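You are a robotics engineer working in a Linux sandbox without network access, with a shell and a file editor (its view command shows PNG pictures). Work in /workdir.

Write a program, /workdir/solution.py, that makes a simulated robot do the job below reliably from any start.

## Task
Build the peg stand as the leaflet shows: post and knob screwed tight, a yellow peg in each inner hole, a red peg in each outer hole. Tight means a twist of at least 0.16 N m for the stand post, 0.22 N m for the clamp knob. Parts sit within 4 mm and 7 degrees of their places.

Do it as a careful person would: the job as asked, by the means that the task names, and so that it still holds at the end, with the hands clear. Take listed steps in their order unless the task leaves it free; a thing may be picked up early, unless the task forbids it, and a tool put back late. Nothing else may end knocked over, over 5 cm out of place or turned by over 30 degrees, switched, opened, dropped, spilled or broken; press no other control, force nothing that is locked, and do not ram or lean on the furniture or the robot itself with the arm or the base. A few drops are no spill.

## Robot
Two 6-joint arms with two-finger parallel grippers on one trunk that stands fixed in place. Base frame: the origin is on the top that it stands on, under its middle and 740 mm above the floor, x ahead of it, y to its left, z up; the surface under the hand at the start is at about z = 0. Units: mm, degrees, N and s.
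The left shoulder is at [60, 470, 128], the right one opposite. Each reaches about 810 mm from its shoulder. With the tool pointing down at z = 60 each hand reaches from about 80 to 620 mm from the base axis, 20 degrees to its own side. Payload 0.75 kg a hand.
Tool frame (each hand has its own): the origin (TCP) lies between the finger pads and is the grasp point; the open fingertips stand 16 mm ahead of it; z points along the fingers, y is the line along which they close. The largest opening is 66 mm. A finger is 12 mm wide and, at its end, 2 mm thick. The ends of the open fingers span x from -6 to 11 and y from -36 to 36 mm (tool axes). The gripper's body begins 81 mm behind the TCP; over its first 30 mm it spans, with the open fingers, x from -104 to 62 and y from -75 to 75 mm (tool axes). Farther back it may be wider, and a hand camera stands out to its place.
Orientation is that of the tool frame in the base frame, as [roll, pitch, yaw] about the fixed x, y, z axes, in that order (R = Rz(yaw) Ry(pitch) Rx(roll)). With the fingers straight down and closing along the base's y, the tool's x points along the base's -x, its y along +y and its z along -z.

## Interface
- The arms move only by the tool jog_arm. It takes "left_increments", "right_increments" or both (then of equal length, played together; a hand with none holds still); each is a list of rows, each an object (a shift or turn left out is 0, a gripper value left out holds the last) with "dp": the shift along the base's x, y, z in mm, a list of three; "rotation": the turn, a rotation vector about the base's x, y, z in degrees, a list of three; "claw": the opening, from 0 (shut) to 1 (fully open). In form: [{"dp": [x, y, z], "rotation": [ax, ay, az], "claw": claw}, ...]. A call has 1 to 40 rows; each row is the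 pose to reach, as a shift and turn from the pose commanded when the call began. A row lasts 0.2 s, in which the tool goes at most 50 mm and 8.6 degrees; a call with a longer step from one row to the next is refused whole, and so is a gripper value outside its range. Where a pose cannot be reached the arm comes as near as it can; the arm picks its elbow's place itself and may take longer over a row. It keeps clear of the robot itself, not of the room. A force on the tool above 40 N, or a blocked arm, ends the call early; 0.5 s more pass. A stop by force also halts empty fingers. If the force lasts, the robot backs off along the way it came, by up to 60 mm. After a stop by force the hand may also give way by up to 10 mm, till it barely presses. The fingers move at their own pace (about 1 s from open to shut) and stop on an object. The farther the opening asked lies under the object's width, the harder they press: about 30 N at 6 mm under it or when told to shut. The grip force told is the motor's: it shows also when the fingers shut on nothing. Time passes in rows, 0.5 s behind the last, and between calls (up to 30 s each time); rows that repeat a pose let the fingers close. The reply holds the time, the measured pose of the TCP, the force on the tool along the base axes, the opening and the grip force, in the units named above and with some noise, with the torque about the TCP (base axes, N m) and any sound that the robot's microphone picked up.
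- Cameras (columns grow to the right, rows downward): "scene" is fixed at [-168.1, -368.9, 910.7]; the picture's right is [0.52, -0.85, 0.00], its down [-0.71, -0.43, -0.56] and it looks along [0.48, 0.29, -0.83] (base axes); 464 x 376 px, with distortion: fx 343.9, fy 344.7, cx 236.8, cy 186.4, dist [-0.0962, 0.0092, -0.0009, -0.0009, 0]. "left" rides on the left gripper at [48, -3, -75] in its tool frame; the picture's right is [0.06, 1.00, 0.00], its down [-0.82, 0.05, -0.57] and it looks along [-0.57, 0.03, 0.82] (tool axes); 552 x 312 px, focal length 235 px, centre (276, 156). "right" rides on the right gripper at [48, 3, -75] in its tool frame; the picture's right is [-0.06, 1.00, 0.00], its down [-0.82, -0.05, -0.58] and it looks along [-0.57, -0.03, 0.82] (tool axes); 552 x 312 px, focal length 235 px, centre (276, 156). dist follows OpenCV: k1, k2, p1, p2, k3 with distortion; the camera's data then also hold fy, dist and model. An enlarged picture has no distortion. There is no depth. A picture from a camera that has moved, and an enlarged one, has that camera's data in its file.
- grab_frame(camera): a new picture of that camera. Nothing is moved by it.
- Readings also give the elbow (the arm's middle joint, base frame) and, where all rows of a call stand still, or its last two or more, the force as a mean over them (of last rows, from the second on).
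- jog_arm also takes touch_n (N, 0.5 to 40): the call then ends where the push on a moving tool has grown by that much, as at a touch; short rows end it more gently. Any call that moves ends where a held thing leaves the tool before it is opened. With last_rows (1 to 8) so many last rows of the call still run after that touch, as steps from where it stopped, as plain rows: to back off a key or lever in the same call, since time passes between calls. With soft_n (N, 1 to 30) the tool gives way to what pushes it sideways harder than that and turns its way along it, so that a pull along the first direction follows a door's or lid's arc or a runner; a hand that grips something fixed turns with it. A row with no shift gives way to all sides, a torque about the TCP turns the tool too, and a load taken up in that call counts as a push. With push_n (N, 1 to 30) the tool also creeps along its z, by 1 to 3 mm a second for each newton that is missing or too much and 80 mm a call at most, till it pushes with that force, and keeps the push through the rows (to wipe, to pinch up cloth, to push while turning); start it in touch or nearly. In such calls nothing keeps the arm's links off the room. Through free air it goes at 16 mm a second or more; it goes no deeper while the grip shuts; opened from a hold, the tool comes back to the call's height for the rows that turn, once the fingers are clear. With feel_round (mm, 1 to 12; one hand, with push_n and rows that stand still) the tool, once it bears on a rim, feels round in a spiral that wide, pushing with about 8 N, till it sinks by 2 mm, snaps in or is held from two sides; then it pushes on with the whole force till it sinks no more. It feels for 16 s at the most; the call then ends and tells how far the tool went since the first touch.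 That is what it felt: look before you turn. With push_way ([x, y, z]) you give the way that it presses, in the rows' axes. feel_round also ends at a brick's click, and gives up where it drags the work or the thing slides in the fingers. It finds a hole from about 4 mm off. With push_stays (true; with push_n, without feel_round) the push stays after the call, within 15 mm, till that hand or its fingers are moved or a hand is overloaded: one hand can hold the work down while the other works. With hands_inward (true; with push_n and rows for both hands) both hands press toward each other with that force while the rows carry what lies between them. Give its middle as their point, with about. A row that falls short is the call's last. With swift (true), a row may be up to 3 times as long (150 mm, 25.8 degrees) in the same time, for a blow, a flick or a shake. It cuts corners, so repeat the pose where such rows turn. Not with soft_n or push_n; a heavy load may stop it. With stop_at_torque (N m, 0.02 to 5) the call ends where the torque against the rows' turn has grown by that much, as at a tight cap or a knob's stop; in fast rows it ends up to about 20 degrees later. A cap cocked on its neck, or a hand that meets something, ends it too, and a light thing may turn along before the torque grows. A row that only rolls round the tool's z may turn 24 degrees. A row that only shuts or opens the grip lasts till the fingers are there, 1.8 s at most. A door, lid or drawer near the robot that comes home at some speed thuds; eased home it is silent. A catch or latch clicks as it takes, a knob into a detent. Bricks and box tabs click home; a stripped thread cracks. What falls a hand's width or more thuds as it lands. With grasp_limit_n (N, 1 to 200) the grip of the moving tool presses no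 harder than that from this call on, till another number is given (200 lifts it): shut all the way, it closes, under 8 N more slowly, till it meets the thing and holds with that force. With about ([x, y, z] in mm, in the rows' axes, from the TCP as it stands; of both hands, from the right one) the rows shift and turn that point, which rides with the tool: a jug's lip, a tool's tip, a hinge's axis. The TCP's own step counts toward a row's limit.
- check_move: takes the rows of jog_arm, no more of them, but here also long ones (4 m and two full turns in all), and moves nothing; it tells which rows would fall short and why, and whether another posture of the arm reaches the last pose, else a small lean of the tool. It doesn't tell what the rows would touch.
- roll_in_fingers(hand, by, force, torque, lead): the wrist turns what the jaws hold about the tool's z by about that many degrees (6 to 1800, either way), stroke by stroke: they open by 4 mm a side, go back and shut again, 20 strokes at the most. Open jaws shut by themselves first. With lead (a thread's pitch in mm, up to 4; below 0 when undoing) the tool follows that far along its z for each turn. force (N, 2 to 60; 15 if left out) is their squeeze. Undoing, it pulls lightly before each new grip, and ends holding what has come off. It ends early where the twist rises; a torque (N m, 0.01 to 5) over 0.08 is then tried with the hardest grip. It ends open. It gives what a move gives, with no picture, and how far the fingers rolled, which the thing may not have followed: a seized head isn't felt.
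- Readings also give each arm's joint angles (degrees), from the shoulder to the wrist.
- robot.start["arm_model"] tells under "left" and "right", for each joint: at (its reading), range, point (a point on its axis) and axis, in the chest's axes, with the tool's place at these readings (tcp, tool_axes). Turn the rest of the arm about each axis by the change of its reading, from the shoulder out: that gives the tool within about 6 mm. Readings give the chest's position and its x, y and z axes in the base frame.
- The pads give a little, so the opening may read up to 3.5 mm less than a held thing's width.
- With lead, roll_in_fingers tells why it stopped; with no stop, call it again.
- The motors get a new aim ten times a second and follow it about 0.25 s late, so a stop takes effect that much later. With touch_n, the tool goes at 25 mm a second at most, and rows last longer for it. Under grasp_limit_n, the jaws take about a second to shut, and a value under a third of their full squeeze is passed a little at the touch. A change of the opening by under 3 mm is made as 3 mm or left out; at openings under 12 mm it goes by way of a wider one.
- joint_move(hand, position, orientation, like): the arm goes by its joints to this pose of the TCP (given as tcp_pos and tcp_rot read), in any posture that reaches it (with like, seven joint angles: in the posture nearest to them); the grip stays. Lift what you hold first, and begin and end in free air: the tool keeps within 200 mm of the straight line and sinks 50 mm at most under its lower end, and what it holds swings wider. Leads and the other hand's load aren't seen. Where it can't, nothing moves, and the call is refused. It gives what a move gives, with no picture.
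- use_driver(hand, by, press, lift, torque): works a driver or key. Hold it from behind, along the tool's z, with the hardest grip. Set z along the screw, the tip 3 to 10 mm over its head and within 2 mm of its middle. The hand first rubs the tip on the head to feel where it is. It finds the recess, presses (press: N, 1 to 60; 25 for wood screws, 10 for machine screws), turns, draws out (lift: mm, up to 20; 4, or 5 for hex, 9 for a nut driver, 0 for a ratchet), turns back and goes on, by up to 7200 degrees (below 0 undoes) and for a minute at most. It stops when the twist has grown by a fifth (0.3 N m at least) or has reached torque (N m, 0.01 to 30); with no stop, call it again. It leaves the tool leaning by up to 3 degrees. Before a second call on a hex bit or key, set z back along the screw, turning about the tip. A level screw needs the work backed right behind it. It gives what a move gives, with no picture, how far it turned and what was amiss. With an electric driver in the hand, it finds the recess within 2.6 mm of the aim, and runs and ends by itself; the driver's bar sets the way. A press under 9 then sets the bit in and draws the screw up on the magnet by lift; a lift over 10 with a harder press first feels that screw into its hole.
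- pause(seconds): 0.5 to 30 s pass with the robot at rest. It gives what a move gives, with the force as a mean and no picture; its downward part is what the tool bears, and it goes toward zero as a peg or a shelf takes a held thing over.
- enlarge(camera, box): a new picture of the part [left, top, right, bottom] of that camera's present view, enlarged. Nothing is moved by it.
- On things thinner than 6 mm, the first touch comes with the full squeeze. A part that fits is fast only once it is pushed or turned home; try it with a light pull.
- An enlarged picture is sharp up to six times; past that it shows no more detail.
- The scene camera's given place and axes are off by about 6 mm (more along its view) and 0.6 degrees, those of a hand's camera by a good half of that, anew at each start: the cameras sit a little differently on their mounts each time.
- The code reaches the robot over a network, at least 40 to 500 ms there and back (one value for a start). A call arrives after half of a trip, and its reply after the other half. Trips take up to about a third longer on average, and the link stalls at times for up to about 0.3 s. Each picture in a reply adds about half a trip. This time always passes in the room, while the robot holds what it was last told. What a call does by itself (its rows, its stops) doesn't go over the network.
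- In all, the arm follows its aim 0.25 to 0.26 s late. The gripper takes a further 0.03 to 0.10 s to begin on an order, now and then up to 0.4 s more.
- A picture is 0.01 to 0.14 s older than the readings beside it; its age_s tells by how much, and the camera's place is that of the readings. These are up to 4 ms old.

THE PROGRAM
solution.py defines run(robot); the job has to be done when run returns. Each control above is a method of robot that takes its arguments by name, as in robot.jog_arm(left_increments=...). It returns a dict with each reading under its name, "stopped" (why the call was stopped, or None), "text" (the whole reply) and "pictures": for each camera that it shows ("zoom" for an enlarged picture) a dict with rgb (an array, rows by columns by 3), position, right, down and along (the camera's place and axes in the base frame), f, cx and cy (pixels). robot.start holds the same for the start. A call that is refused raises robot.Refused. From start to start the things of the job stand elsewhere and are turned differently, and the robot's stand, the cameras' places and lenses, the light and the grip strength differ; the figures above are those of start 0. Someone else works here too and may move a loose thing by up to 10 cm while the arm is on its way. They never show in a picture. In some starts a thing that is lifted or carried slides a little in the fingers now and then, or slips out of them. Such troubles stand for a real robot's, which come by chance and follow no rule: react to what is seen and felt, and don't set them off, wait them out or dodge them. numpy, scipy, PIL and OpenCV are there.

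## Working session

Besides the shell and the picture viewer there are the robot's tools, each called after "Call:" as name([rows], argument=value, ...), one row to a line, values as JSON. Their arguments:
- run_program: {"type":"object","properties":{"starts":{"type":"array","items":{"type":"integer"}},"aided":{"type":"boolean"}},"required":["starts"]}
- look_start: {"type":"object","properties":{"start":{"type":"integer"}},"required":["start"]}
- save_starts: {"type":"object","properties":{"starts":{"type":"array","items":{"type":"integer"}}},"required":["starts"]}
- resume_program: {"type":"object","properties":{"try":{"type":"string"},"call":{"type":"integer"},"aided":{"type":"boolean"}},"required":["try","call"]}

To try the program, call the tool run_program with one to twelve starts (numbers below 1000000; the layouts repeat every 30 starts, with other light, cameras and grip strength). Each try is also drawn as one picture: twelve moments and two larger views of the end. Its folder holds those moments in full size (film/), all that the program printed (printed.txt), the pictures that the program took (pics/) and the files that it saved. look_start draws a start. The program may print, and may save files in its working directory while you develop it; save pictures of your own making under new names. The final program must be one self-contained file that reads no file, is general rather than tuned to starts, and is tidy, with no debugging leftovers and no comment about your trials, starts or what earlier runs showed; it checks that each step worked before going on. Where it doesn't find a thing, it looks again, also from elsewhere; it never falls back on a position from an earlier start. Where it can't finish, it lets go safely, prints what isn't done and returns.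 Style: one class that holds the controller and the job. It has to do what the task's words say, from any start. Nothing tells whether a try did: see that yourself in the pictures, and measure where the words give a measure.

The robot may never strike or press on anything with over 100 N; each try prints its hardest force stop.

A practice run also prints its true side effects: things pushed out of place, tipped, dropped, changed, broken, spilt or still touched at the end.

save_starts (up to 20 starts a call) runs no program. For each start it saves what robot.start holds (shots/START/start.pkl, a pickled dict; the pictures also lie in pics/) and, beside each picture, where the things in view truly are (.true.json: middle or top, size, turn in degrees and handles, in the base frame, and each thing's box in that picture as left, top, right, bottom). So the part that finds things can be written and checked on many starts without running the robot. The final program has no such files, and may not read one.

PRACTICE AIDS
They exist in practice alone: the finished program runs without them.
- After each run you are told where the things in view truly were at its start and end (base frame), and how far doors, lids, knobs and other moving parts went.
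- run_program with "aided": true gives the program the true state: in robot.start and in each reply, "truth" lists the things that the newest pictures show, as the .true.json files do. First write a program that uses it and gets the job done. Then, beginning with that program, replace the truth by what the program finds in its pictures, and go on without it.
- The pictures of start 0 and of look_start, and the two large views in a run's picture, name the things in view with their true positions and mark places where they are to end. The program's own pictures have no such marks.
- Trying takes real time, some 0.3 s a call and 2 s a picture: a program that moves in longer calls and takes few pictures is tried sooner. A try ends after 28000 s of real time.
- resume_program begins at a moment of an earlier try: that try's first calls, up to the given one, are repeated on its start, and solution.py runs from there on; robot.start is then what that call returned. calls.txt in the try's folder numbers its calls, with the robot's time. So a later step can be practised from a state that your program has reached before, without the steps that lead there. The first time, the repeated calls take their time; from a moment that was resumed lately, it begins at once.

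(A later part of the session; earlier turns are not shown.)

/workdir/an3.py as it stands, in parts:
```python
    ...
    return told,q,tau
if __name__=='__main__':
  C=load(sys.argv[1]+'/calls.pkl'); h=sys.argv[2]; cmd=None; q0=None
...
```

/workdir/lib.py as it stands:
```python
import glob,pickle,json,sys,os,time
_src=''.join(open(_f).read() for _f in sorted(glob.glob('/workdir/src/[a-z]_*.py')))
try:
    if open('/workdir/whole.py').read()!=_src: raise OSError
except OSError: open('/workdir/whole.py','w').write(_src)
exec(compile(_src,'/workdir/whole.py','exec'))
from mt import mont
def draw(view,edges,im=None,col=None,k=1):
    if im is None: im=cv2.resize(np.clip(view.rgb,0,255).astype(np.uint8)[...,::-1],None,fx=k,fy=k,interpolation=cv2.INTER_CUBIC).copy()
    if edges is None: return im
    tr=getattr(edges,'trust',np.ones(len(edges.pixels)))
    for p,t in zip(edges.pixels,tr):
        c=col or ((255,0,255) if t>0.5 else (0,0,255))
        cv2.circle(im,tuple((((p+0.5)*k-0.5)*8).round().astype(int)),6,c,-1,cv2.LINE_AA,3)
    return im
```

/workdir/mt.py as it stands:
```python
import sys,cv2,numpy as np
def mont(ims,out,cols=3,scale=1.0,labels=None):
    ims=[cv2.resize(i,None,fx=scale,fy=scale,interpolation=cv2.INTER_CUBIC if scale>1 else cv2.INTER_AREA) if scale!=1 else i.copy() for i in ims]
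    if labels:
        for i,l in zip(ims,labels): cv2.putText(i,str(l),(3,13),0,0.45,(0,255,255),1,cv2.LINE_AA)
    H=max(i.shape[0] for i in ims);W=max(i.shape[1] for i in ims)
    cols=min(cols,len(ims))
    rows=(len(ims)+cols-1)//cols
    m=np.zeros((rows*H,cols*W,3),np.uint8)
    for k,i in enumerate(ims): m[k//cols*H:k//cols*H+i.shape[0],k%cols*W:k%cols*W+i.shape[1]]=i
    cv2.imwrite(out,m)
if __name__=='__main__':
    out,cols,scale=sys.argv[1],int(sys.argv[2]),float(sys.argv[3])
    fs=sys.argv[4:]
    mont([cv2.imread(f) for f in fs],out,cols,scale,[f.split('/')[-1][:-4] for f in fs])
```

```bash
cd /workdir && lg(){ awk '/STEP/{p=1} p' runs/$1/log.txt | cut -c1-${3:-190} | sed -n "$2"; }; lg 027_start60 1,14p; echo; lg 027_start68 1,36p; echo; lg 027_start73 1,30p
```

```text
[27 50s] STEP slide_stand ('left', 438)
[27 50s] PICK arm 4 left cost 0.0 w 27 T [89.  0.  5.] tilt 0
[28 71s]    jaws l 43.0 -> 43.0 0.1
[29 76s]    travel l pick [-63.9  10.7 105.4   0.9  67.7  -9. ] calls 1 miss 8.9 cpu 0.0
[30 76s]   see l f423 chi 4 arm2:89 arm4:89 leftF:85 leftF:87 mat [85, 86]
[30 76s]      arm 4 true [205. 163.  10.] tilt 5 yaw -53 err [-4.8 -4.8 18.2] dtilt 170.3
[30 76s] TROUBLE the arm 4 lies otherwise than planned ['slide_stand', 'pick', 'pick']
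[30 76s] checkpoint 02 call 30
[30 76s] STEP slide_stand ('left', 438)
[30 76s] PICK arm 4 left cost 0.2 w 27 T [ 94.5   0.  -15.5] tilt 150
[31 78s]    jaws l 43.0 -> 43.0 0.0
[32 80s]    travel l pick [-61.9  37.2  71.8  -2.2 104.4  -7.5] calls 1 miss 6.3 cpu 0.0
[33 80s]   see l f398 chi 1 arm2:88 arm4:89 leftF:83 leftF:88 mat [85, 87]
[33 80s]      arm 4 true [205. 163.  10.] tilt 5 yaw -53 err [-5.9 -3.6  0.3] dtilt -0.6

[27 38s] STEP slide_stand ('left', 438)
[28 58s]    jaws l 66 -> 65.9 0.0
[29 64s]    travel l touch_foot [ -84.7   22.2   90.    26.7   75.1 -106.5] calls 1 miss 3.9 cpu 0.1
[30 64s]   see l f275 chi 7 foot:77 hub:86 arm2:84 leftF:87 leftF:86 mat [82, 84]
[30 64s]      foot true [174.  10.  28.] tilt 5 yaw -73 err [ 6.9 -2.6 -2.6] dtilt 0.7
[31 66s]    jaws l 3 -> 3.0 0.1
[32 68s]    glide l [ 23.3   7.5 -39.4] err [0.6 1.3 0.8] [-0.   0.1  0.5] F [-0.1 -2.2  3.5] 
[33 69s]    glide l [ -0.6  -1.3 -10.8] err [-0.4  1.4 -0.9] [ 0.2 -0.   0. ] F [ 0.6 -1.   6.8] push
[34 72s]    glide l [33.2 30.4  0. ] err [-14.   -9.3   1. ] [-0.9  0.4 -2.2] F [ -5.8 -17.3  -0.2] push
[35 72s]   see l f235 chi 1 foot:6 leftF:86 leftF:85 mat [82, 82]
[35 72s]      foot true [182.  17.  28.] tilt 0 yaw -73 err [25.3 15.  -2.6] dtilt 5.6
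[36 77s]    travel l look_down [ -65.9    0.5   71.8   -7.7   88.4 -155.3] calls 1 miss 2.5 cpu 0.0
[37 77s]   see l f392 chi 2 post:87 hub:86 leftF:89 leftF:85 mat [34]
[37 77s] TROUBLE the foot was not where it had been ['slide_stand', 'see_foot', 'lose_foot']
[37 77s] checkpoint 02 call 37
[37 77s] STEP slide_stand ('left', 438)
[38 79s]    jaws l 66 -> 65.9 0.1
[40 90s]    travel l touch_foot [-58.4  37.2  64.  -15.9  98.1 139.1] calls 2 miss 2.9 cpu 0.1
[41 90s]   see l f413 chi 2 foot:79 leftF:85 mat [73]
[41 90s]      foot true [183.  18.  28.] tilt 0 yaw -73 err [ 4.5 -3.  -1.4] dtilt 0.5
[42 92s]    jaws l 3 -> 3.0 0.1
[43 94s]    glide l [-23.8   6.  -44.5] err [-0.1  0.6 -0.1] [ 0.2  0.1 -0.5] F [  6.7 -10.2  -1.2] 
[44 95s]    glide l [ 0.1 -0.6 -9.9] err [-0.5  0.3  2. ] [ 0.1  0.1 -0.2] F [ 1.4 -1.  11.1] push
[45 97s]    glide l [34.  29.5  0. ] err [-16.8 -11.    2.1] [-1.2  0.3 -1.6] F [ -3.4 -16.1   1.3] push
[46 97s]   see l f307 chi 7 foot:61 leftF:87 leftF:87 mat []
[46 97s]      foot true [189.  22.  28.] tilt 0 yaw -72 err [ 7.  -2.2 -1.8] dtilt 2.1
[47 100s]    glide l [33.5 30.1 -1.8] err [-20.2 -15.3   6. ] [-1.5  0.5 -1.8] F [ -4.5 -17.4   4.5] push
[48 100s]   see l f331 chi 3 foot:59 leftF:88 leftF:83 mat []
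[48 100s]      foot true [202.  33.  28.] tilt 0 yaw -71 err [ 8.2 -1.4 -0.8] dtilt 1.2
[49 103s]    glide l [33.1 30.5 -5.8] err [-26.3 -22.3   7.2] [-2.3  0.6 -2.7] F [ -5.9 -19.9   8.6] push
[50 103s]   see l f315 chi 0 foot:37 leftF:88 leftF:86 mat []
[50 103s]      foot true [208.  40.  28.] tilt 0 yaw -71 err [28.7 16.  -0.8] dtilt 1.2
[51 106s]    travel l look_down [-75.1  -0.8  73.3  11.8  89.3 153. ] calls 1 miss 7.3 cpu 0.0
[52 106s]   see l f392 chi 3 arm3:89 leftF:88 leftF:82 mat [38, 88, 89, 88]
[52 106s] TROUBLE the foot was not where it had been ['slide_stand', 'see_foot', 'lose_foot']
[52 106s] checkpoint 03 call 52

[27 39s] STEP slide_stand ('left', 438)
[27 39s] PICK arm 1 left cost 0.4 w 27 T [89.  0.  1.] tilt 0
[28 60s]    jaws l 43.0 -> 42.9 0.1
[29 65s]    travel l pick [-52.2  21.4  89.5  -4.   74.  -50.5] calls 1 miss 3.9 cpu 0.1
[30 65s]   see l f407 chi 8 foot:87 arm1:89 leftF:86 leftF:84 mat [86]
[30 65s]      arm 1 true [277. 121.  15.] tilt 8 yaw 1 err [ 5.4  1.3 16.8] dtilt 163.5
[30 65s] TROUBLE the arm 1 lies otherwise than planned ['slide_stand', 'pick', 'pick']
[30 65s] checkpoint 02 call 30
[30 65s] STEP slide_stand ('left', 438)
[30 65s] PICK arm 1 left cost 0.5 w 27 T [ 92.5   0.  -12.1] tilt 150
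[31 66s]    jaws l 43.0 -> 42.9 0.0
[32 68s]    travel l pick [-41.6  41.7  65.  -22.4 102.2 -40.9] calls 1 miss 6.8 cpu 0.0
[33 68s]   see l f383 chi 4 foot:87 arm1:88 leftF:87 leftF:82 mat [88]
[33 68s]      arm 1 true [277. 121.  15.] tilt 8 yaw 1 err [ 5.6  1.3 16.3] dtilt 163.9
[34 70s]    glide l [-22.6  -1.9 -28.6] err [-0.9 -1.6  0.4] [-0.1  0.3  0. ] F [ 9.7 -8.1 -2. ] 
[35 70s]   see l f298 chi 2 foot:86 arm1:89 leftF:83 leftF:81 mat [87]
[35 70s]      arm 1 true [277. 121.  15.] tilt 8 yaw 1 err [ 5.6  1.4 16.4] dtilt 163.9
[36 72s]    glide l [-11.5   1.3 -15.8] err [-0.3 -0.9  0.2] [ 0.3  0.2 -0. ] F [ 8.8 -8.1 -2.9] 
[37 74s]    jaws l 0 -> 26.1 24.2
[38 76s]    glide l [ 0.  0. 60.] err [ 2.8 -0.8  0.2] [ 0.1 -0.6  0.5] F [ 0.1  0.7 -4.6] 
[39 76s]   see l f255 chi 4 foot:80 arm1:85 leftF:84 leftF:84 mat [86, 84]
[39 76s]      arm 1 true [279. 121.  76.] tilt 8 yaw 2 err [ 5.7  0.5 16.8] dtilt 164.2
[39 76s]   picked, slip [-0.4 -0.2  0.3] [-0.1  0.  -0.2]
[39 76s] TROUBLE no room to put the arm 1 down ['slide_stand', 'put_aside']
[40 78s]    jaws l 0 -> 26.1 23.6
[40 78s] checkpoint 03 call 40
[40 78s] STEP put_aside ('left',)
[40 78s] TROUBLE no room to put the arm 1 down ['put_aside']
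[41 81s]    jaws l 0 -> 26.1 23.8
[41 81s] checkpoint 04 call 41
```

```bash
cd /workdir && cat > lg <<'E'
#!/bin/bash
# lg run from to [width]
awk -v a=$2 -v b=$3 '{n=substr($1,2)+0; if(n>=a&&n<=b) print}' /workdir/runs/$1/log.txt | grep -v checkpoint | sed -E 's/(left|right)F:[0-9]+ ?//g; s/ +/ /g; s/\[ /[/g; s/ \]/]/g' | cut -c1-${4:-170}
E
chmod +x lg; ./lg 027_start61 28 130
```

```text
[28 67s] jaws l 66 -> 66.0 0.1
[29 73s] travel l touch_foot [-77.8 42.3 54.8 13.6 100.8 -136.4] calls 1 miss 5.5 cpu 0.1
[30 73s] see l f235 chi 11 foot:74 hub:87 arm1:85 arm2:82 arm3:83 arm4:73 mat [80, 85, 77]
[30 73s] foot true [199. -18. 28.] tilt 0 yaw -123 err [1.2 1.4 -2.3] dtilt 0.8
[31 76s] jaws l 3 -> 2.6 0.0
[32 78s] glide l [12.3 21.9 -40.8] err [2.1 -1. -0.6] [0.2 -0.3 0.2] F [4.2 -13.8 -1.1] 
[33 79s] glide l [-2.1 1. -9.4] err [-0.5 0.9 2.5] [-0.2 -0.1 0.2] F [2.1 -7.7 11.1] push
[34 82s] glide l [27.3 35.7 0.] err [-10. -7.5 0.4] [-1. 0.3 -1.3] F [-1.5 -18.7 -1.3] push
[35 82s] see l f235 chi 4 foot:3 arm1:87 mat []
[35 82s] foot true [204. -6. 28.] tilt 0 yaw -123 err [18.1 17.8 -2.3] dtilt 0.8
[36 86s] travel l look_down [-63.9 6.1 64.3 -12.1 88.9 -154.4] calls 1 miss 8.4 cpu 0.0
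[37 86s] see l f392 chi 2 hub:87 mat [39]
[37 86s] TROUBLE the foot was not where it had been ['slide_stand', 'see_foot', 'lose_foot']
[37 86s] STEP slide_stand ('left', 438)
[38 88s] jaws l 66 -> 65.8 0.1
[39 91s] travel l touch_foot [-74.6 43.9 51.6 9.9 105.1 -147.1] calls 1 miss 5.0 cpu 0.0
[40 91s] see l f235 chi 3 foot:73 arm1:87 arm2:85 arm3:84 arm4:78 mat [84, 85, 67]
[40 91s] foot true [204. -6. 28.] tilt 0 yaw -123 err [1.2 0.7 -2.5] dtilt 0.7
[41 94s] jaws l 3 -> 2.9 0.1
[42 96s] glide l [4. 23.5 -46.3] err [-0.6 0.7 -0.4] [-0.1 0.1 -0.2] F [3. -13.1 -1.8] 
[43 98s] glide l [0.6 -0.7 -9.6] err [0.3 0.9 2.4] [0.3 -0.1 0.3] F [-1.1 2.6 10.2] push
[44 100s] glide l [28.1 35.1 0.] err [-10.3 -8.8 0.5] [-0.9 0.3 -1.2] F [-1.1 -18.7 -0.9] push
[45 100s] see l f235 chi 9 foot:68 mat []
[45 100s] foot true [209. 4. 28.] tilt 0 yaw -122 err [4. 7.8 -2.7] dtilt 2.8
[46 104s] glide l [29.6 33.9 -0.3] err [-15.6 -11.7 0.2] [-1.1 0.4 -1.5] F [-5.5 -17.7 2.2] push
[47 104s] see l f235 chi 2 foot:70 arm1:88 mat [75]
[47 104s] foot true [223. 27. 28.] tilt 0 yaw -122 err [5.1 5.5 -2.6] dtilt 2.5
[48 107s] glide l [30.6 33. -0.4] err [-16.5 -13.7 0.3] [-1.3 0.6 -1.8] F [-5.1 -13.5 0.1] push
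[49 107s] see l f235 chi 3 foot:72 arm1:88 mat [49]
[49 107s] foot true [238. 46. 28.] tilt 0 yaw -123 err [4.2 5.3 -2.7] dtilt 2.2
[50 111s] glide l [32. 31.6 -0.2] err [-17.7 -14.5 -0.] [-1.4 0.5 -1.9] F [-4.6 -16.1 1.7] push
[51 111s] see l f235 chi 5 foot:71 arm1:86 mat [61]
[51 111s] foot true [252. 65. 28.] tilt 0 yaw -124 err [3.8 4. -2.] dtilt 2.0
[52 114s] glide l [26.1 21.5 -0.4] err [-19.8 -16.2 0.1] [-1.3 0.8 -2.1] F [-7.1 -15.5 -0.4] push
[53 114s] see l f235 chi 6 foot:5 arm1:88 mat [33]
[53 114s] foot true [261. 74. 28.] tilt 0 yaw -125 err [15.7 11.3 -1.7] dtilt 2.0
[54 118s] travel l look_down [-50.6 -0.7 72.5 -16.6 89.9 -141.3] calls 1 miss 2.7 cpu 0.0
[55 118s] see l f392 chi 8 hub:86 arm2:87 mat [38, 87]
[55 118s] TROUBLE the foot was not where it had been ['slide_stand', 'see_foot', 'lose_foot']
[55 118s] STEP fit_part ('post',)
[55 118s] PICK post right cost 0.3 w 22 T [-7. 0. 105.] tilt 90
[56 123s] travel l park [9.7 -23.5 100. -2.6 103. 11.] calls 1 miss 4.1 cpu 0.1
[57 125s] jaws r 38.0 -> 38.0 0.1
[58 129s] travel r pick [36.4 36.5 64. 3.3 76.3 29.] calls 1 miss 5.8 cpu 0.1
[59 129s] see r f296 chi 18 post:84 hub:84 mat [71]
[59 129s] post true [499. -138. 19.] tilt 90 yaw 92 err [2.4 1.5 2.3] dtilt -0.9
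[60 132s] glide r [-3.5 3.5 -33.4] err [-2.2 -2.7 -3.] [-0.3 0.5 -0.2] F [-2.3 -2.3 0.8] 
[61 132s] see r f244 chi 3 post:85 hub:82 mat [85]
[61 132s] post true [499. -138. 19.] tilt 90 yaw 92 err [1.6 0.9 2.4] dtilt -1.1
[62 134s] glide r [2.6 4.2 -15.6] err [2. 0.8 2.7] [-0.2 -0.2 0.5] F [-0.1 0.2 2.5] 
[63 135s] glide r [-2. -0.8 -2.7] err [0.3 0.6 -0.6] [0.1 0. -0.6] F [10.6 6.6 -1.2] 
[64 137s] jaws r 0 -> 20.8 33.1
[65 139s] glide r [0. 0. 60.] err [1.7 -0.8 0.8] [0. 0. 0.] F [1.1 1.3 -5.] 
[66 139s] see r f235 chi 3 post:81 hub:83 mat [86]
[66 139s] post true [501. -140. 80.] tilt 90 yaw 92 err [0.6 1.9 2.2] dtilt -1.3
[66 139s] picked, slip [0.5 -1.7 -0.8] [15.2 0.8 -0.5]
[66 139s] INSERT post right foot 0 cost 0.0
[73 152s] travel r insert [69.7 21.2 115.4 -2.1 -50.1 -2.1] calls 7 miss 4.8 cpu 0.3
[74 152s] see r f235 chi 1 post:79 mat []
[74 152s] post true [258. 70. 193.] tilt 2 yaw -125 err [-0.1 -1. -2.5] dtilt 0.7
[75 154s] jaws l 66 -> 66.0 0.0
[76 160s] travel l watch [-31.8 35.2 80.4 -51.8 96.7 68.1] calls 1 miss 5.6 cpu 0.1
[77 160s] see l f467 chi 3 foot:28 post:76 mat [75]
[77 160s] post true [258. 70. 193.] tilt 2 yaw -125 err [-1.2 -0.6 -0.8] dtilt 0.9
[77 160s] foot true [262. 75. 28.] tilt 0 yaw -126 err [0.2 0.1 -0.9] dtilt 2.8 | tip [-1.1 1.2 36.] lean [0.6 -0.5] sd [3.4 3.5 2.7]
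[78 162s] glide r [0.3 0. -8.3] err [0.1 0.1 0.1] [0.4 -0.3 0.2] F [0.3 1. 2.1] 
[79 162s] see r f235 chi 1 post:79 mat []
[79 162s] post true [259. 70. 185.] tilt 2 yaw -124 err [-1.2 -0.6 -1.3] dtilt 1.4
[80 163s] jaws l 66 -> 66.0 0.1
[81 168s] travel l watch [-39.5 40.7 60.2 -40.7 105.1 155.1] calls 1 miss 10.3 cpu 0.0
[82 168s] see l f480 chi 4 foot:68 post:81 mat [75]
[82 168s] post true [259. 70. 185.] tilt 2 yaw -124 err [-1.1 1. -0.5] dtilt 0.9
[82 168s] foot true [262. 75. 28.] tilt 0 yaw -126 err [-0.3 1.4 -1.2] dtilt 0.3 | tip [1. -1. 28.6] lean [-2.1 -1.8] sd [0.9 0.2 0.5]
[83 170s] glide r [3.1 4.3 -7.6] err [1.9 -1.1 -0.2] [-0.2 0.3 0.] F [-2.5 -7.2 1.9] 
[84 171s] glide r [-1.9 1.1 0.2] err [-1.5 0.5 0.8] [0.1 -0.2 -0.2] F [-0.5 -5.7 2.5] 
[85 172s] glide r [1.5 -0.5 -0.8] err [0.6 -0.6 0.2] [0.1 -0.3 0.] F [-0.4 -0.2 -0.1] 
[86 173s] glide r [-0.6 0.6 -0.2] err [0.5 -0.5 -1.] [-0.1 0.4 -0.2] F [-1.4 -3.4 -3.8] 
[87 174s] glide r [-0.5 0.5 1.] err [-1.6 1.1 1.2] [0.2 -0.1 0.4] F [-1.9 -3.7 -0.5] 
[88 174s] see l f478 chi 1 foot:70 post:81 mat [75]
[88 174s] post true [261. 76. 178.] tilt 1 yaw -124 err [-0.9 1.1 0.4] dtilt -0.6
[88 174s] foot true [262. 75. 28.] tilt 0 yaw -126 err [-0.4 1.5 -1.2] dtilt 0.3 | tip [-1.6 1.6 22.3] lean [0.1 -0.2] sd [0.8 0.2 0.4]
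[89 176s] glide r [1.4 -1.4 -4.6] err [1. -0.6 -1.6] [-0.2 0.3 -0.4] F [0. 1.1 3.1] 
[90 177s] glide r [-1. 0.6 1.6] err [-0.5 1.1 1.2] [0. -0.2 0.2] F [-0.6 -1.7 -4.6] 
[91 178s] glide r [0.5 -1.1 -1.2] err [-0.2 0.3 2.] [0.7 0.1 0.1] F [0.6 2.4 0.8] 
[92 179s] glide r [0.2 -0.3 -2.] err [-0. -0.5 -2.3] [-0.6 0. -0.2] F [1.7 5.7 -4.4] 
[93 180s] glide r [0. 0.5 2.3] err [0.7 0.7 0.5] [-0. 0.2 -0.2] F [-1.5 -2.5 -1.2] 
[94 182s] glide r [-0.7 -0.6 -14.7] err [0.1 -0.1 1.8] [-0.1 -0.6 -0.] F [0.9 0.7 4.3] push
[95 182s] see l f478 chi 0 foot:70 post:82 mat [73]
[95 182s] post true [262. 75. 161.] tilt 0 yaw -124 err [-0.4 0.8 0.3] dtilt 0.8
[95 182s] foot true [262. 75. 28.] tilt 0 yaw -126 err [-0.6 1.4 -1.3] dtilt 0.3 | tip [1.8 0.3 5.3] lean [-0.7 -0.1] sd [0.8 0.3 0.6]
[96 184s] jaws r 38.0 -> 37.7 0.0
[97 186s] glide r [-17.7 -52.1 -1.] err [0.2 -0.4 -0.3] [0.2 -0.3 0.3] F [1. 5.8 -5.] 
[98 186s] see l f493 chi 0 foot:73 post:82 mat [73]
[98 186s] post true [262. 75. 161.] tilt 0 yaw -124 err [-0.3 1. -0.] dtilt 0.5
[98 186s] foot true [262. 75. 28.] tilt 0 yaw -126 err [-0.7 1.4 -1.2] dtilt 0.2 | tip [1.3 0.2 4.9] lean [-0.4 -0.] sd [1.1 0.2 0.7]
[98 186s] STEP screw ('post',)
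[100 196s] travel l park [9.7 -23.1 99.4 -3. 103.8 10.9] calls 2 miss 3.7 cpu 0.1
[101 197s] jaws r 66 -> 65.5 0.0
[110 211s] travel r touch_foot [45.9 45.1 67.3 53.2 87.4 -120.6] calls 9 miss 4.6 cpu 0.3
[111 211s] see r f374 chi 12 foot:64 post:82 arm1:81 arm2:77 mat [69, 70]
[111 211s] foot true [262. 75. 28.] tilt 0 yaw -126 err [0.5 1.4 -1.3] dtilt 0.6
[112 214s] jaws r 3 -> 2.6 0.0
[113 216s] glide r [-36.1 21.6 -26.4] err [-1.5 -0.7 -0.6] [-0.3 0.2 0.1] F [0.8 0.5 2.6] 
[114 217s] glide r [1.5 0.7 -9.4] err [3.1 2.7 5.4] [0.8 -0.4 -0.4] F [-2.1 -2.8 20.4] push
[115 219s] jaws l 46.0 -> 46.0 0.0
[117 226s] travel l screw [-62.1 21.2 46.9 -3. 111.1 -150.] calls 2 miss 5.4 cpu 0.1
[118 226s] see l f495 chi 10 foot:77 post:76 arm1:88 arm2:88 mat [86, 87, 87]
[118 226s] post true [262. 75. 161.] tilt 0 yaw -124 err [-0.4 -0.1 0.2] dtilt 0.3
[119 228s] glide l [-0.7 2.4 -33.] err [0.6 0. -1.9] [0.4 0.1 -0.1] F [6. -10.8 5.6] 
[120 228s] see l f328 chi 6 foot:84 post:70 arm1:88 arm2:88 mat [87, 88, 86]
[120 228s] post true [262. 75. 161.] tilt 0 yaw -124 err [-0.5 -0.2 0.3] dtilt 0.2
[121 230s] glide l [0.2 0.8 -19.1] err [-0.5 0.7 -0.7] [0.2 0.4 -0.2] F [5.1 -11.6 4.8] 
[122 230s] glide l [0.5 -0.7 0.7] err [1.1 0.5 0.2] [-0.3 -0.3 -0.1] F [2.7 -5.2 -0.1] 
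[123 232s] glide l [-1.1 -0.5 -0.2] err [-1.3 -1.9 2.5] [-0.4 -0.4 -0.2] F [-3.2 9.4 -6.8] 
[124 234s] jaws l 0 -> 30.9 9.7
[125 234s] REFUSED jog_arm row 1 steps farther than a row can; nothing moved
[126 235s] jaws l 46.0 -> 46.0 0.1
[127 235s] REFUSED jog_arm row 1 steps farther than a row can; nothing moved
[127 235s] TROUBLE row 1 steps farther than a row can; nothing moved ['screw', 'glide', 'glide', 'follow', 'lead', 'lead', 'f', 'call', '_answer']
[128 238s] glide l [-0.3 -0.1 40.] err [-1.5 -0.5 -26.2] [-0. 0. 0.] F [-5.3 10.3 -5.3] 
[129 240s] glide r [28.1 -16.9 22.9] err [1.6 -2.4 -0.9] [-0.5 -0. -0.3] F [0.7 0.9 -4.7] 
[129 240s] STEP screw ('post',)
```

```bash
cd /workdir && grep -n "stop_at_torque" dev.py t*.py | head -5; ./lg 027_start64 28 125 | grep -v "foot true.*dtilt [0-9.-]*$" | grep -v "jaws" | cut -c1-150
```

```text
t11.py:8:        setq(s,h,path[-1]); s.t+=.2*len(path)+.9; s.k+=('stop_at_torque' in k)
t11.py:9:        return {'stopped':'torque' if 'stop_at_torque' in k and s.k%4==0 else None}
[29 62s] travel l touch_foot [-72. 41.1 57.8 12.9 101.1 -144.1] calls 1 miss 17.0 cpu 0.1
[30 62s] see l f235 chi 8 foot:79 arm1:76 arm3:84 arm4:80 mat [72, 83, 85]
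[32 66s] glide l [4.7 21.8 -42.8] err [2.3 -1.9 -0.3] [-0.1 0.2 0.3] F [3.5 -12.9 -1.1] 
[33 67s] glide l [-2.3 1.9 -9.7] err [0. -0.4 2.8] [-0.1 -0.7 -0.4] F [0.8 -3.3 9.7] push
[34 70s] glide l [13.5 42.9 0.] err [-3.6 -8.1 0.2] [-1.4 -0.6 -1.2] F [2.4 -16.4 -1.3] push
[35 70s] see l f235 chi 9 foot:61 arm1:74 mat [70, 77]
[36 72s] glide l [15.2 42.3 0.] err [-10.2 -11.2 0.2] [-1.5 -0.1 -1.9] F [-0.9 -18. -1.] push
[37 72s] see l f235 chi 3 foot:58 arm1:81 mat [65, 84]
[38 74s] glide l [7.8 21.5 0.] err [-5.4 -6.8 0.5] [-0.8 -0.3 -1.1] F [2.4 -17.6 -0.9] push
[39 74s] see l f235 chi 4 foot:56 arm1:83 mat [61, 84]
[40 76s] glide l [-2. -3.5 25.] err [-2. 0.7 -0.] [0.2 -0.2 -0.3] F [0.1 0.5 -5.1] 
[41 77s] glide l [-5.1 -10.2 27.7] err [0.8 -0.3 -0.8] [-0. -0. 0.] F [-0.1 0.5 -4.5] 
[43 79s] see l f235 chi 6 foot:58 arm1:81 arm3:85 arm4:83 mat [72, 87, 85]
[43 79s] STEP fit_part ('post',)
[43 79s] PICK post right cost 1.1 w 22 T [-11. 0. 105.] tilt 90
[44 84s] travel l park [9. -24.4 100.4 -0.6 102.7 11.5] calls 1 miss 9.9 cpu 0.1
[46 90s] travel r pick [37. 23. 88.9 15. 85. -51.9] calls 1 miss 7.4 cpu 0.1
[47 90s] see r f313 chi 10 post:88 hub:89 r1:82 mat [71, 78]
[47 90s] post true [320. -212. 22.] tilt 88 yaw -179 err [2.1 -1. 1.6] dtilt 0.2
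[48 92s] glide r [-14.8 -1.9 -32.] err [-0.4 -1.2 -1.2] [0.1 0.2 0.3] F [0.9 0.3 1.9] 
[49 92s] see r f261 chi 3 foot:48 post:88 hub:87 r1:78 mat [80]
[49 92s] post true [320. -212. 22.] tilt 88 yaw -179 err [2.5 -1.2 1.8] dtilt -0.0
[50 94s] glide r [-6.5 0.5 -17.6] err [-0.6 0.2 -0.3] [0. 0.1 -0.1] F [2.3 -0.3 2.4] 
[52 97s] glide r [0. 0. 60.] err [0.1 -0.6 -0.8] [-0.3 -0.4 0.] F [-0.2 1. -4.3] 
[53 97s] see r f238 chi 31 foot:44 post:75 y3:82 r1:84 r3:79 mat [49, 86, 85]
[53 97s] post true [320. -213. 81.] tilt 88 yaw -179 err [-2.6 -1.5 -7.1] dtilt 4.4
[53 97s] picked, slip [6. 1.9 7.] [-5.2 13.4 2.1]
[53 97s] INSERT post right foot 0 cost 2.5
[59 107s] travel r insert [58.8 23.2 111.7 -31.4 -53.7 -151.4] calls 6 miss 10.6 cpu 0.2
[60 107s] see r f237 chi 29 foot:31 post:84 arm2:84 mat [88]
[60 107s] post true [268. 76. 200.] tilt 3 yaw -16 err [-2.4 -0.3 1.7] dtilt -0.7
[62 113s] travel l watch [-31.4 34.6 81.7 -49.2 96. 69.4] calls 1 miss 3.2 cpu 0.1
[63 113s] see l f460 chi 10 foot:58 post:67 mat [81]
[63 113s] post true [268. 76. 199.] tilt 3 yaw -16 err [-2.2 -1.7 -0.5] dtilt -0.8
[63 113s] foot true [258. 71. 28.] tilt 0 yaw -11 err [6.8 11.3 -0.8] dtilt 4.3 | tip [3. -6.9 41.6] lean [-0. -6.4] sd [0.8 0.9 0.4]
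[64 115s] glide r [-1.9 17.5 -20.5] err [0.1 0.7 0.1] [0.2 0.2 -0.2] F [-2.9 -7. 0.8] 
[65 116s] glide r [-0.1 -0.7 -0.1] err [-0.1 -0.3 -0.3] [-0.3 -0.2 0.2] F [3.4 8.1 -4.5] 
[66 117s] glide r [0.1 0.3 0.3] err [0.2 -0.4 1.6] [0.3 -0.3 -0.] F [0.3 -1.9 3.3] 
[67 118s] glide r [-0.2 0.4 -1.6] err [0.7 -0.2 -0.2] [-0.2 0.3 -0.1] F [-4. -6.3 1.3] 
[68 118s] see l f458 chi 1 foot:60 post:71 mat [88]
[68 118s] post true [267. 96. 177.] tilt 4 yaw -18 err [-1.8 -2.9 -0.1] dtilt 0.0
[68 118s] foot true [258. 71. 28.] tilt 0 yaw -11 err [6.9 11.4 -0.7] dtilt 4.4 | tip [-0.1 0.1 20.7] lean [0.4 -0.3] sd [0.6 0.7 0.4]
[69 119s] glide r [-0.6 0.3 -3.] err [0.9 0.2 0.5] [0. -0.1 -0.1] F [2. 1.2 3.] 
[70 120s] glide r [-0.9 -0.2 -0.5] err [-0.5 -0.3 0.1] [0.2 -0. -0.1] F [3.1 2.6 0.3] 
[71 121s] glide r [0.5 -0.7 -14.3] err [0.1 0.4 -2.2] [-0.4 -0.1 0.] F [0.8 0.6 2.] push
[72 121s] see l f458 chi 1 foot:62 post:76 mat []
[72 121s] post true [266. 95. 158.] tilt 5 yaw -18 err [-1.7 -2.2 -0.1] dtilt -0.7
[72 121s] foot true [258. 71. 28.] tilt 0 yaw -11 err [6.7 11.7 -0.6] dtilt 4.4 | tip [0.7 0.4 1.7] lean [-0.3 -0.2] sd [0.7 0.8 0.6]
[74 124s] glide r [-4.6 -54.6 4.3] err [-1.4 -0.6 -1.3] [-0.3 -0.2 0.6] F [2.9 6.7 -3.1] 
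[75 124s] see l f464 chi 0 foot:60 post:23 mat [88]
[75 124s] post true [303. 218. 41.] tilt 90 yaw 154 err [-38.6 -125.1 120.2] dtilt -85.5
[75 124s] foot true [258. 71. 28.] tilt 0 yaw -11 err [6.7 11.4 -0.7] dtilt 4.5 | tip [-0. 0. 5.] lean [0. -0.] sd [4.4 4.4 4.]
[77 128s] travel l watch [-31.3 35.7 80.9 -49.4 96. 99.8] calls 1 miss 1.6 cpu 0.0
[78 128s] see l f463 chi 2 foot:56 post:4 mat [74]
[78 128s] post true [303. 218. 41.] tilt 90 yaw 154 err [-39.7 -123.4 120.2] dtilt -85.6
[78 128s] foot true [258. 71. 28.] tilt 0 yaw -11 err [5.9 13.4 -0.7] dtilt 4.4 | tip [-0. -0. 5.] lean [0. -0.] sd [4.4 4.4 4.]
[81 134s] travel l watch [-27.9 5.5 130.6 -74.8 57.7 69.8] calls 2 miss 8.7 cpu 0.1
[82 134s] see l f455 chi 29 foot:43 post:9 hub:82 knob:83 y3:79 r3:81 mat [70, 0, 78]
[82 134s] post true [303. 218. 41.] tilt 90 yaw 154 err [-39.7 -123.6 120.2] dtilt -85.6
[82 134s] foot true [258. 71. 28.] tilt 0 yaw -11 err [5.9 13.2 -0.7] dtilt 4.4 | tip [0. 0. 5.] lean [-0. -0.] sd [4.4 4.4 4.]
[82 134s] TROUBLE the post is not where it was ['fit_part', 'insert', 'insert', 'check_seat', 'lose']
[82 134s] STEP seek ('post', array([-107.2, 113.2]))
[89 143s] travel r park [-10.5 -24.6 101.1 3.8 103.1 -4.6] calls 7 miss 4.1 cpu 0.1
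[91 150s] travel l look_down [-46.5 6. 65.2 -22.2 100.2 -110.1] calls 2 miss 5.3 cpu 0.1
[92 150s] see l f392 chi 28 foot:59 hub:85 arm1:79 arm3:85 arm4:68 mat [82, 63, 76]
[92 150s] STEP fit_part ('post',)
[92 150s] PICK post left cost 0.5 w 22 T [-7. 0. 105.] tilt 90
[94 155s] travel l pick [-55.5 -1. 116.9 7.5 56. -120.9] calls 1 miss 8.4 cpu 0.0
[95 155s] see l f287 chi 7 foot:44 arm1:86 arm3:86 arm4:82 post:86 mat [73, 84, 86]
[95 155s] post true [303. 218. 41.] tilt 90 yaw 154 err [-3.3 -6.1 1.7] dtilt -1.2
[96 157s] glide l [7.3 7.6 -32.1] err [1.7 0.9 -0.9] [0.1 0.1 0.2] F [0.5 -2.2 2.8] 
[97 157s] see l f249 chi 3 foot:39 arm1:86 arm3:85 arm4:77 post:85 mat [68, 83, 87]
[97 157s] post true [303. 218. 41.] tilt 90 yaw 154 err [-2.9 -5.7 1.2] dtilt -0.8
[98 159s] glide l [1.6 -1.2 -18.8] err [-0.9 1.7 1.] [0. -0. 0.] F [0. -1.4 3.3] 
[99 159s] glide l [0.9 -1.7 -1.] err [-1.1 0.2 -1.1] [-0.1 0.2 0.1] F [-4.4 4.8 -0.5] 
[101 162s] glide l [0. 0. 60.] err [-0.6 0. -0.4] [0.2 -0. -0.4] F [-0.8 0. -5.4] 
[102 162s] see l f235 chi 2 foot:40 arm1:84 arm3:87 arm4:82 post:83 mat [75, 85, 88]
[102 162s] post true [302. 218. 100.] tilt 90 yaw 154 err [-2.3 -5.7 1.2] dtilt -1.4
[102 162s] picked, slip [-0.3 -0.9 -0.4] [-0.6 0.2 0.1]
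[102 162s] INSERT post left foot 0 cost 0.0
[108 172s] travel l insert [-60.3 3.3 147.8 3.9 -65.8 -1.6] calls 6 miss 6.6 cpu 0.1
[109 172s] see l f235 chi 0 post:81 mat []
[109 172s] post true [263. 91. 195.] tilt 3 yaw 91 err [-0.8 -3. -3.5] dtilt 1.5
[111 179s] travel r watch [44.4 29. 91.3 71. 60.8 -45.6] calls 1 miss 3.5 cpu 0.1
[112 179s] see r f458 chi 14 foot:36 arm1:82 arm4:82 post:76 mat [65, 80, 72]
[112 179s] post true [263. 91. 195.] tilt 3 yaw 91 err [-0. -2.2 -0.2] dtilt 0.5
[112 179s] foot true [258. 71. 28.] tilt 0 yaw -11 err [5.5 6.8 -0.5] dtilt 4.3 | tip [-0.2 0.2 38.4] lean [0.2 -0.9] sd [1.6 2. 0.7]
[113 180s] glide l [-0.1 0.4 -10.9] err [0.2 -0.5 1.7] [-0.1 0.1 -0.1] F [2.9 -1.5 3.1] 
[114 180s] see l f235 chi 0 post:84 mat []
[114 180s] post true [263. 92. 186.] tilt 4 yaw 92 err [-0.5 -2.3 -1.1] dtilt 0.8
[116 187s] travel r watch [43.6 43.4 64.4 62.7 79.3 -160.5] calls 1 miss 8.0 cpu 0.0
[117 187s] see r f461 chi 6 foot:40 arm1:85 arm4:89 post:78 mat [64, 83]
[117 187s] post true [263. 92. 186.] tilt 4 yaw 92 err [-0.7 -1.2 -0.4] dtilt 0.8
[117 187s] foot true [258. 71. 28.] tilt 0 yaw -11 err [5.5 6.7 -0.5] dtilt 4.3 | tip [-0.7 0. 29.3] lean [0. 0.5] sd [2.4 2.3 0.8]
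[118 188s] glide l [0.6 -1.1 -1.5] err [-0.5 0.7 -2.1] [-0. 0.2 -0.] F [-2.4 4.6 2.8] 
[119 188s] see l f235 chi 0 post:84 mat []
[119 188s] post true [263. 91. 182.] tilt 4 yaw 92 err [-0.4 -1.5 -0.9] dtilt 0.3
[124 201s] travel r watch [86.2 21.2 93.5 -48.6 49. 61.3] calls 4 miss 3.2 cpu 0.1
[125 201s] see r f476 chi 21 foot:61 arm2:74 arm3:85 post:84 mat [66, 76, 87]
[125 201s] post true [263. 91. 182.] tilt 4 yaw 92 err [-0.2 -1.6 0.1] dtilt 0.4
[125 201s] foot true [258. 71. 28.] tilt 0 yaw -11 err [3.8 4.6 -1.4] dtilt 3.2 | tip [0.4 2.6 26.8] lean [-0.2 1.2] sd [0.7 0.6 0.5]
```

```bash
cd /workdir && python mt.py v/m.png 3 1.0 runs/027_start64/o/00{30,35,43,63,68}.jpg runs/027_start61/o/0088.jpg runs/027_start64/o/0112.jpg runs/027_start64/o/0125.jpg runs/027_start61/o/0111.jpg
```

```text
(no output)
```

View /workdir/v/m.png

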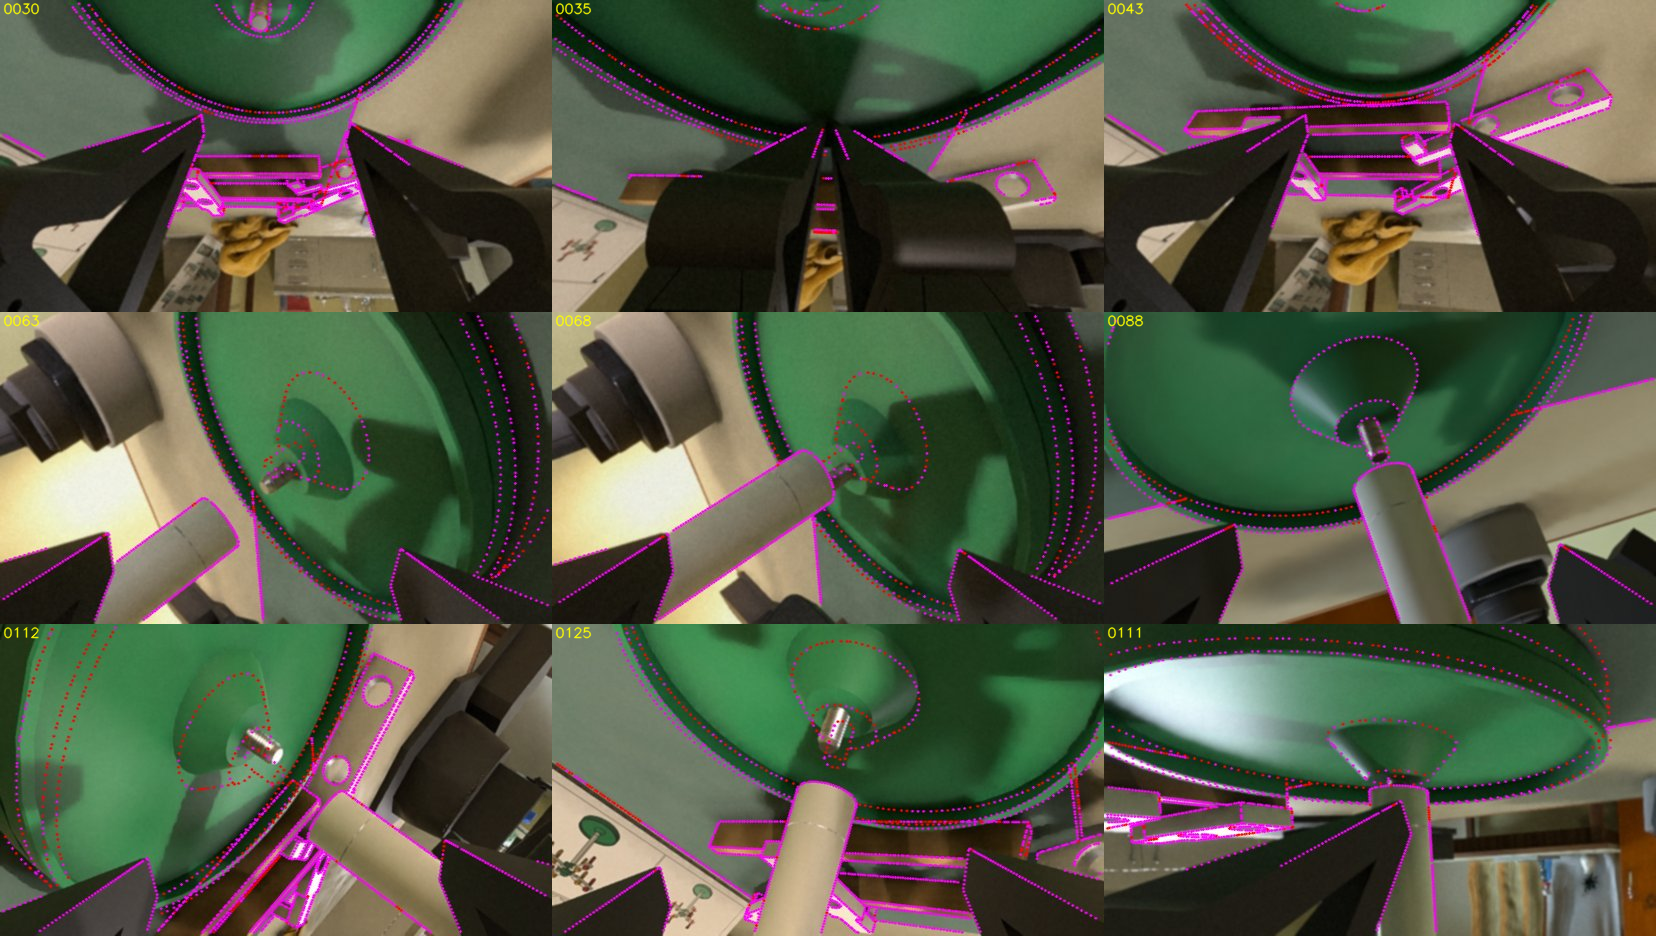

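```bash
cd /workdir && cat > t13.py <<'E'
from lib import *
import re
def raw(run,call):
    calls=[int(l.split()[0].strip('.:')) for l in open(f'runs/{run}/calls.txt') if 'enlarge' in l]
    fs=sorted(glob.glob(f'runs/{run}/pics/*_zoom.png'),key=lambda f:int(os.path.basename(f).split('_')[0]))
    return fs[calls.index(call)]
if __name__=='__main__':
    ims=[]
    for r,c in (('027_start64',63),('027_start61',111),('027_start64',112),('027_start61',88)):
        im=cv2.imread(raw(r,c)); im=(255*(im/255.)**0.6).astype(np.uint8); ims.append(cv2.resize(im,None,fx=1.6,fy=1.6,interpolation=cv2.INTER_CUBIC))
    cv2.imwrite('v/m.png',np.vstack([np.hstack(ims[:2]),np.hstack(ims[2:])]))
E
head -3 runs/027_start64/calls.txt; python t13.py
```

```text
1 0.1 s enlarge
2 2.2 s jog_arm
3 3.4 s jog_arm
```

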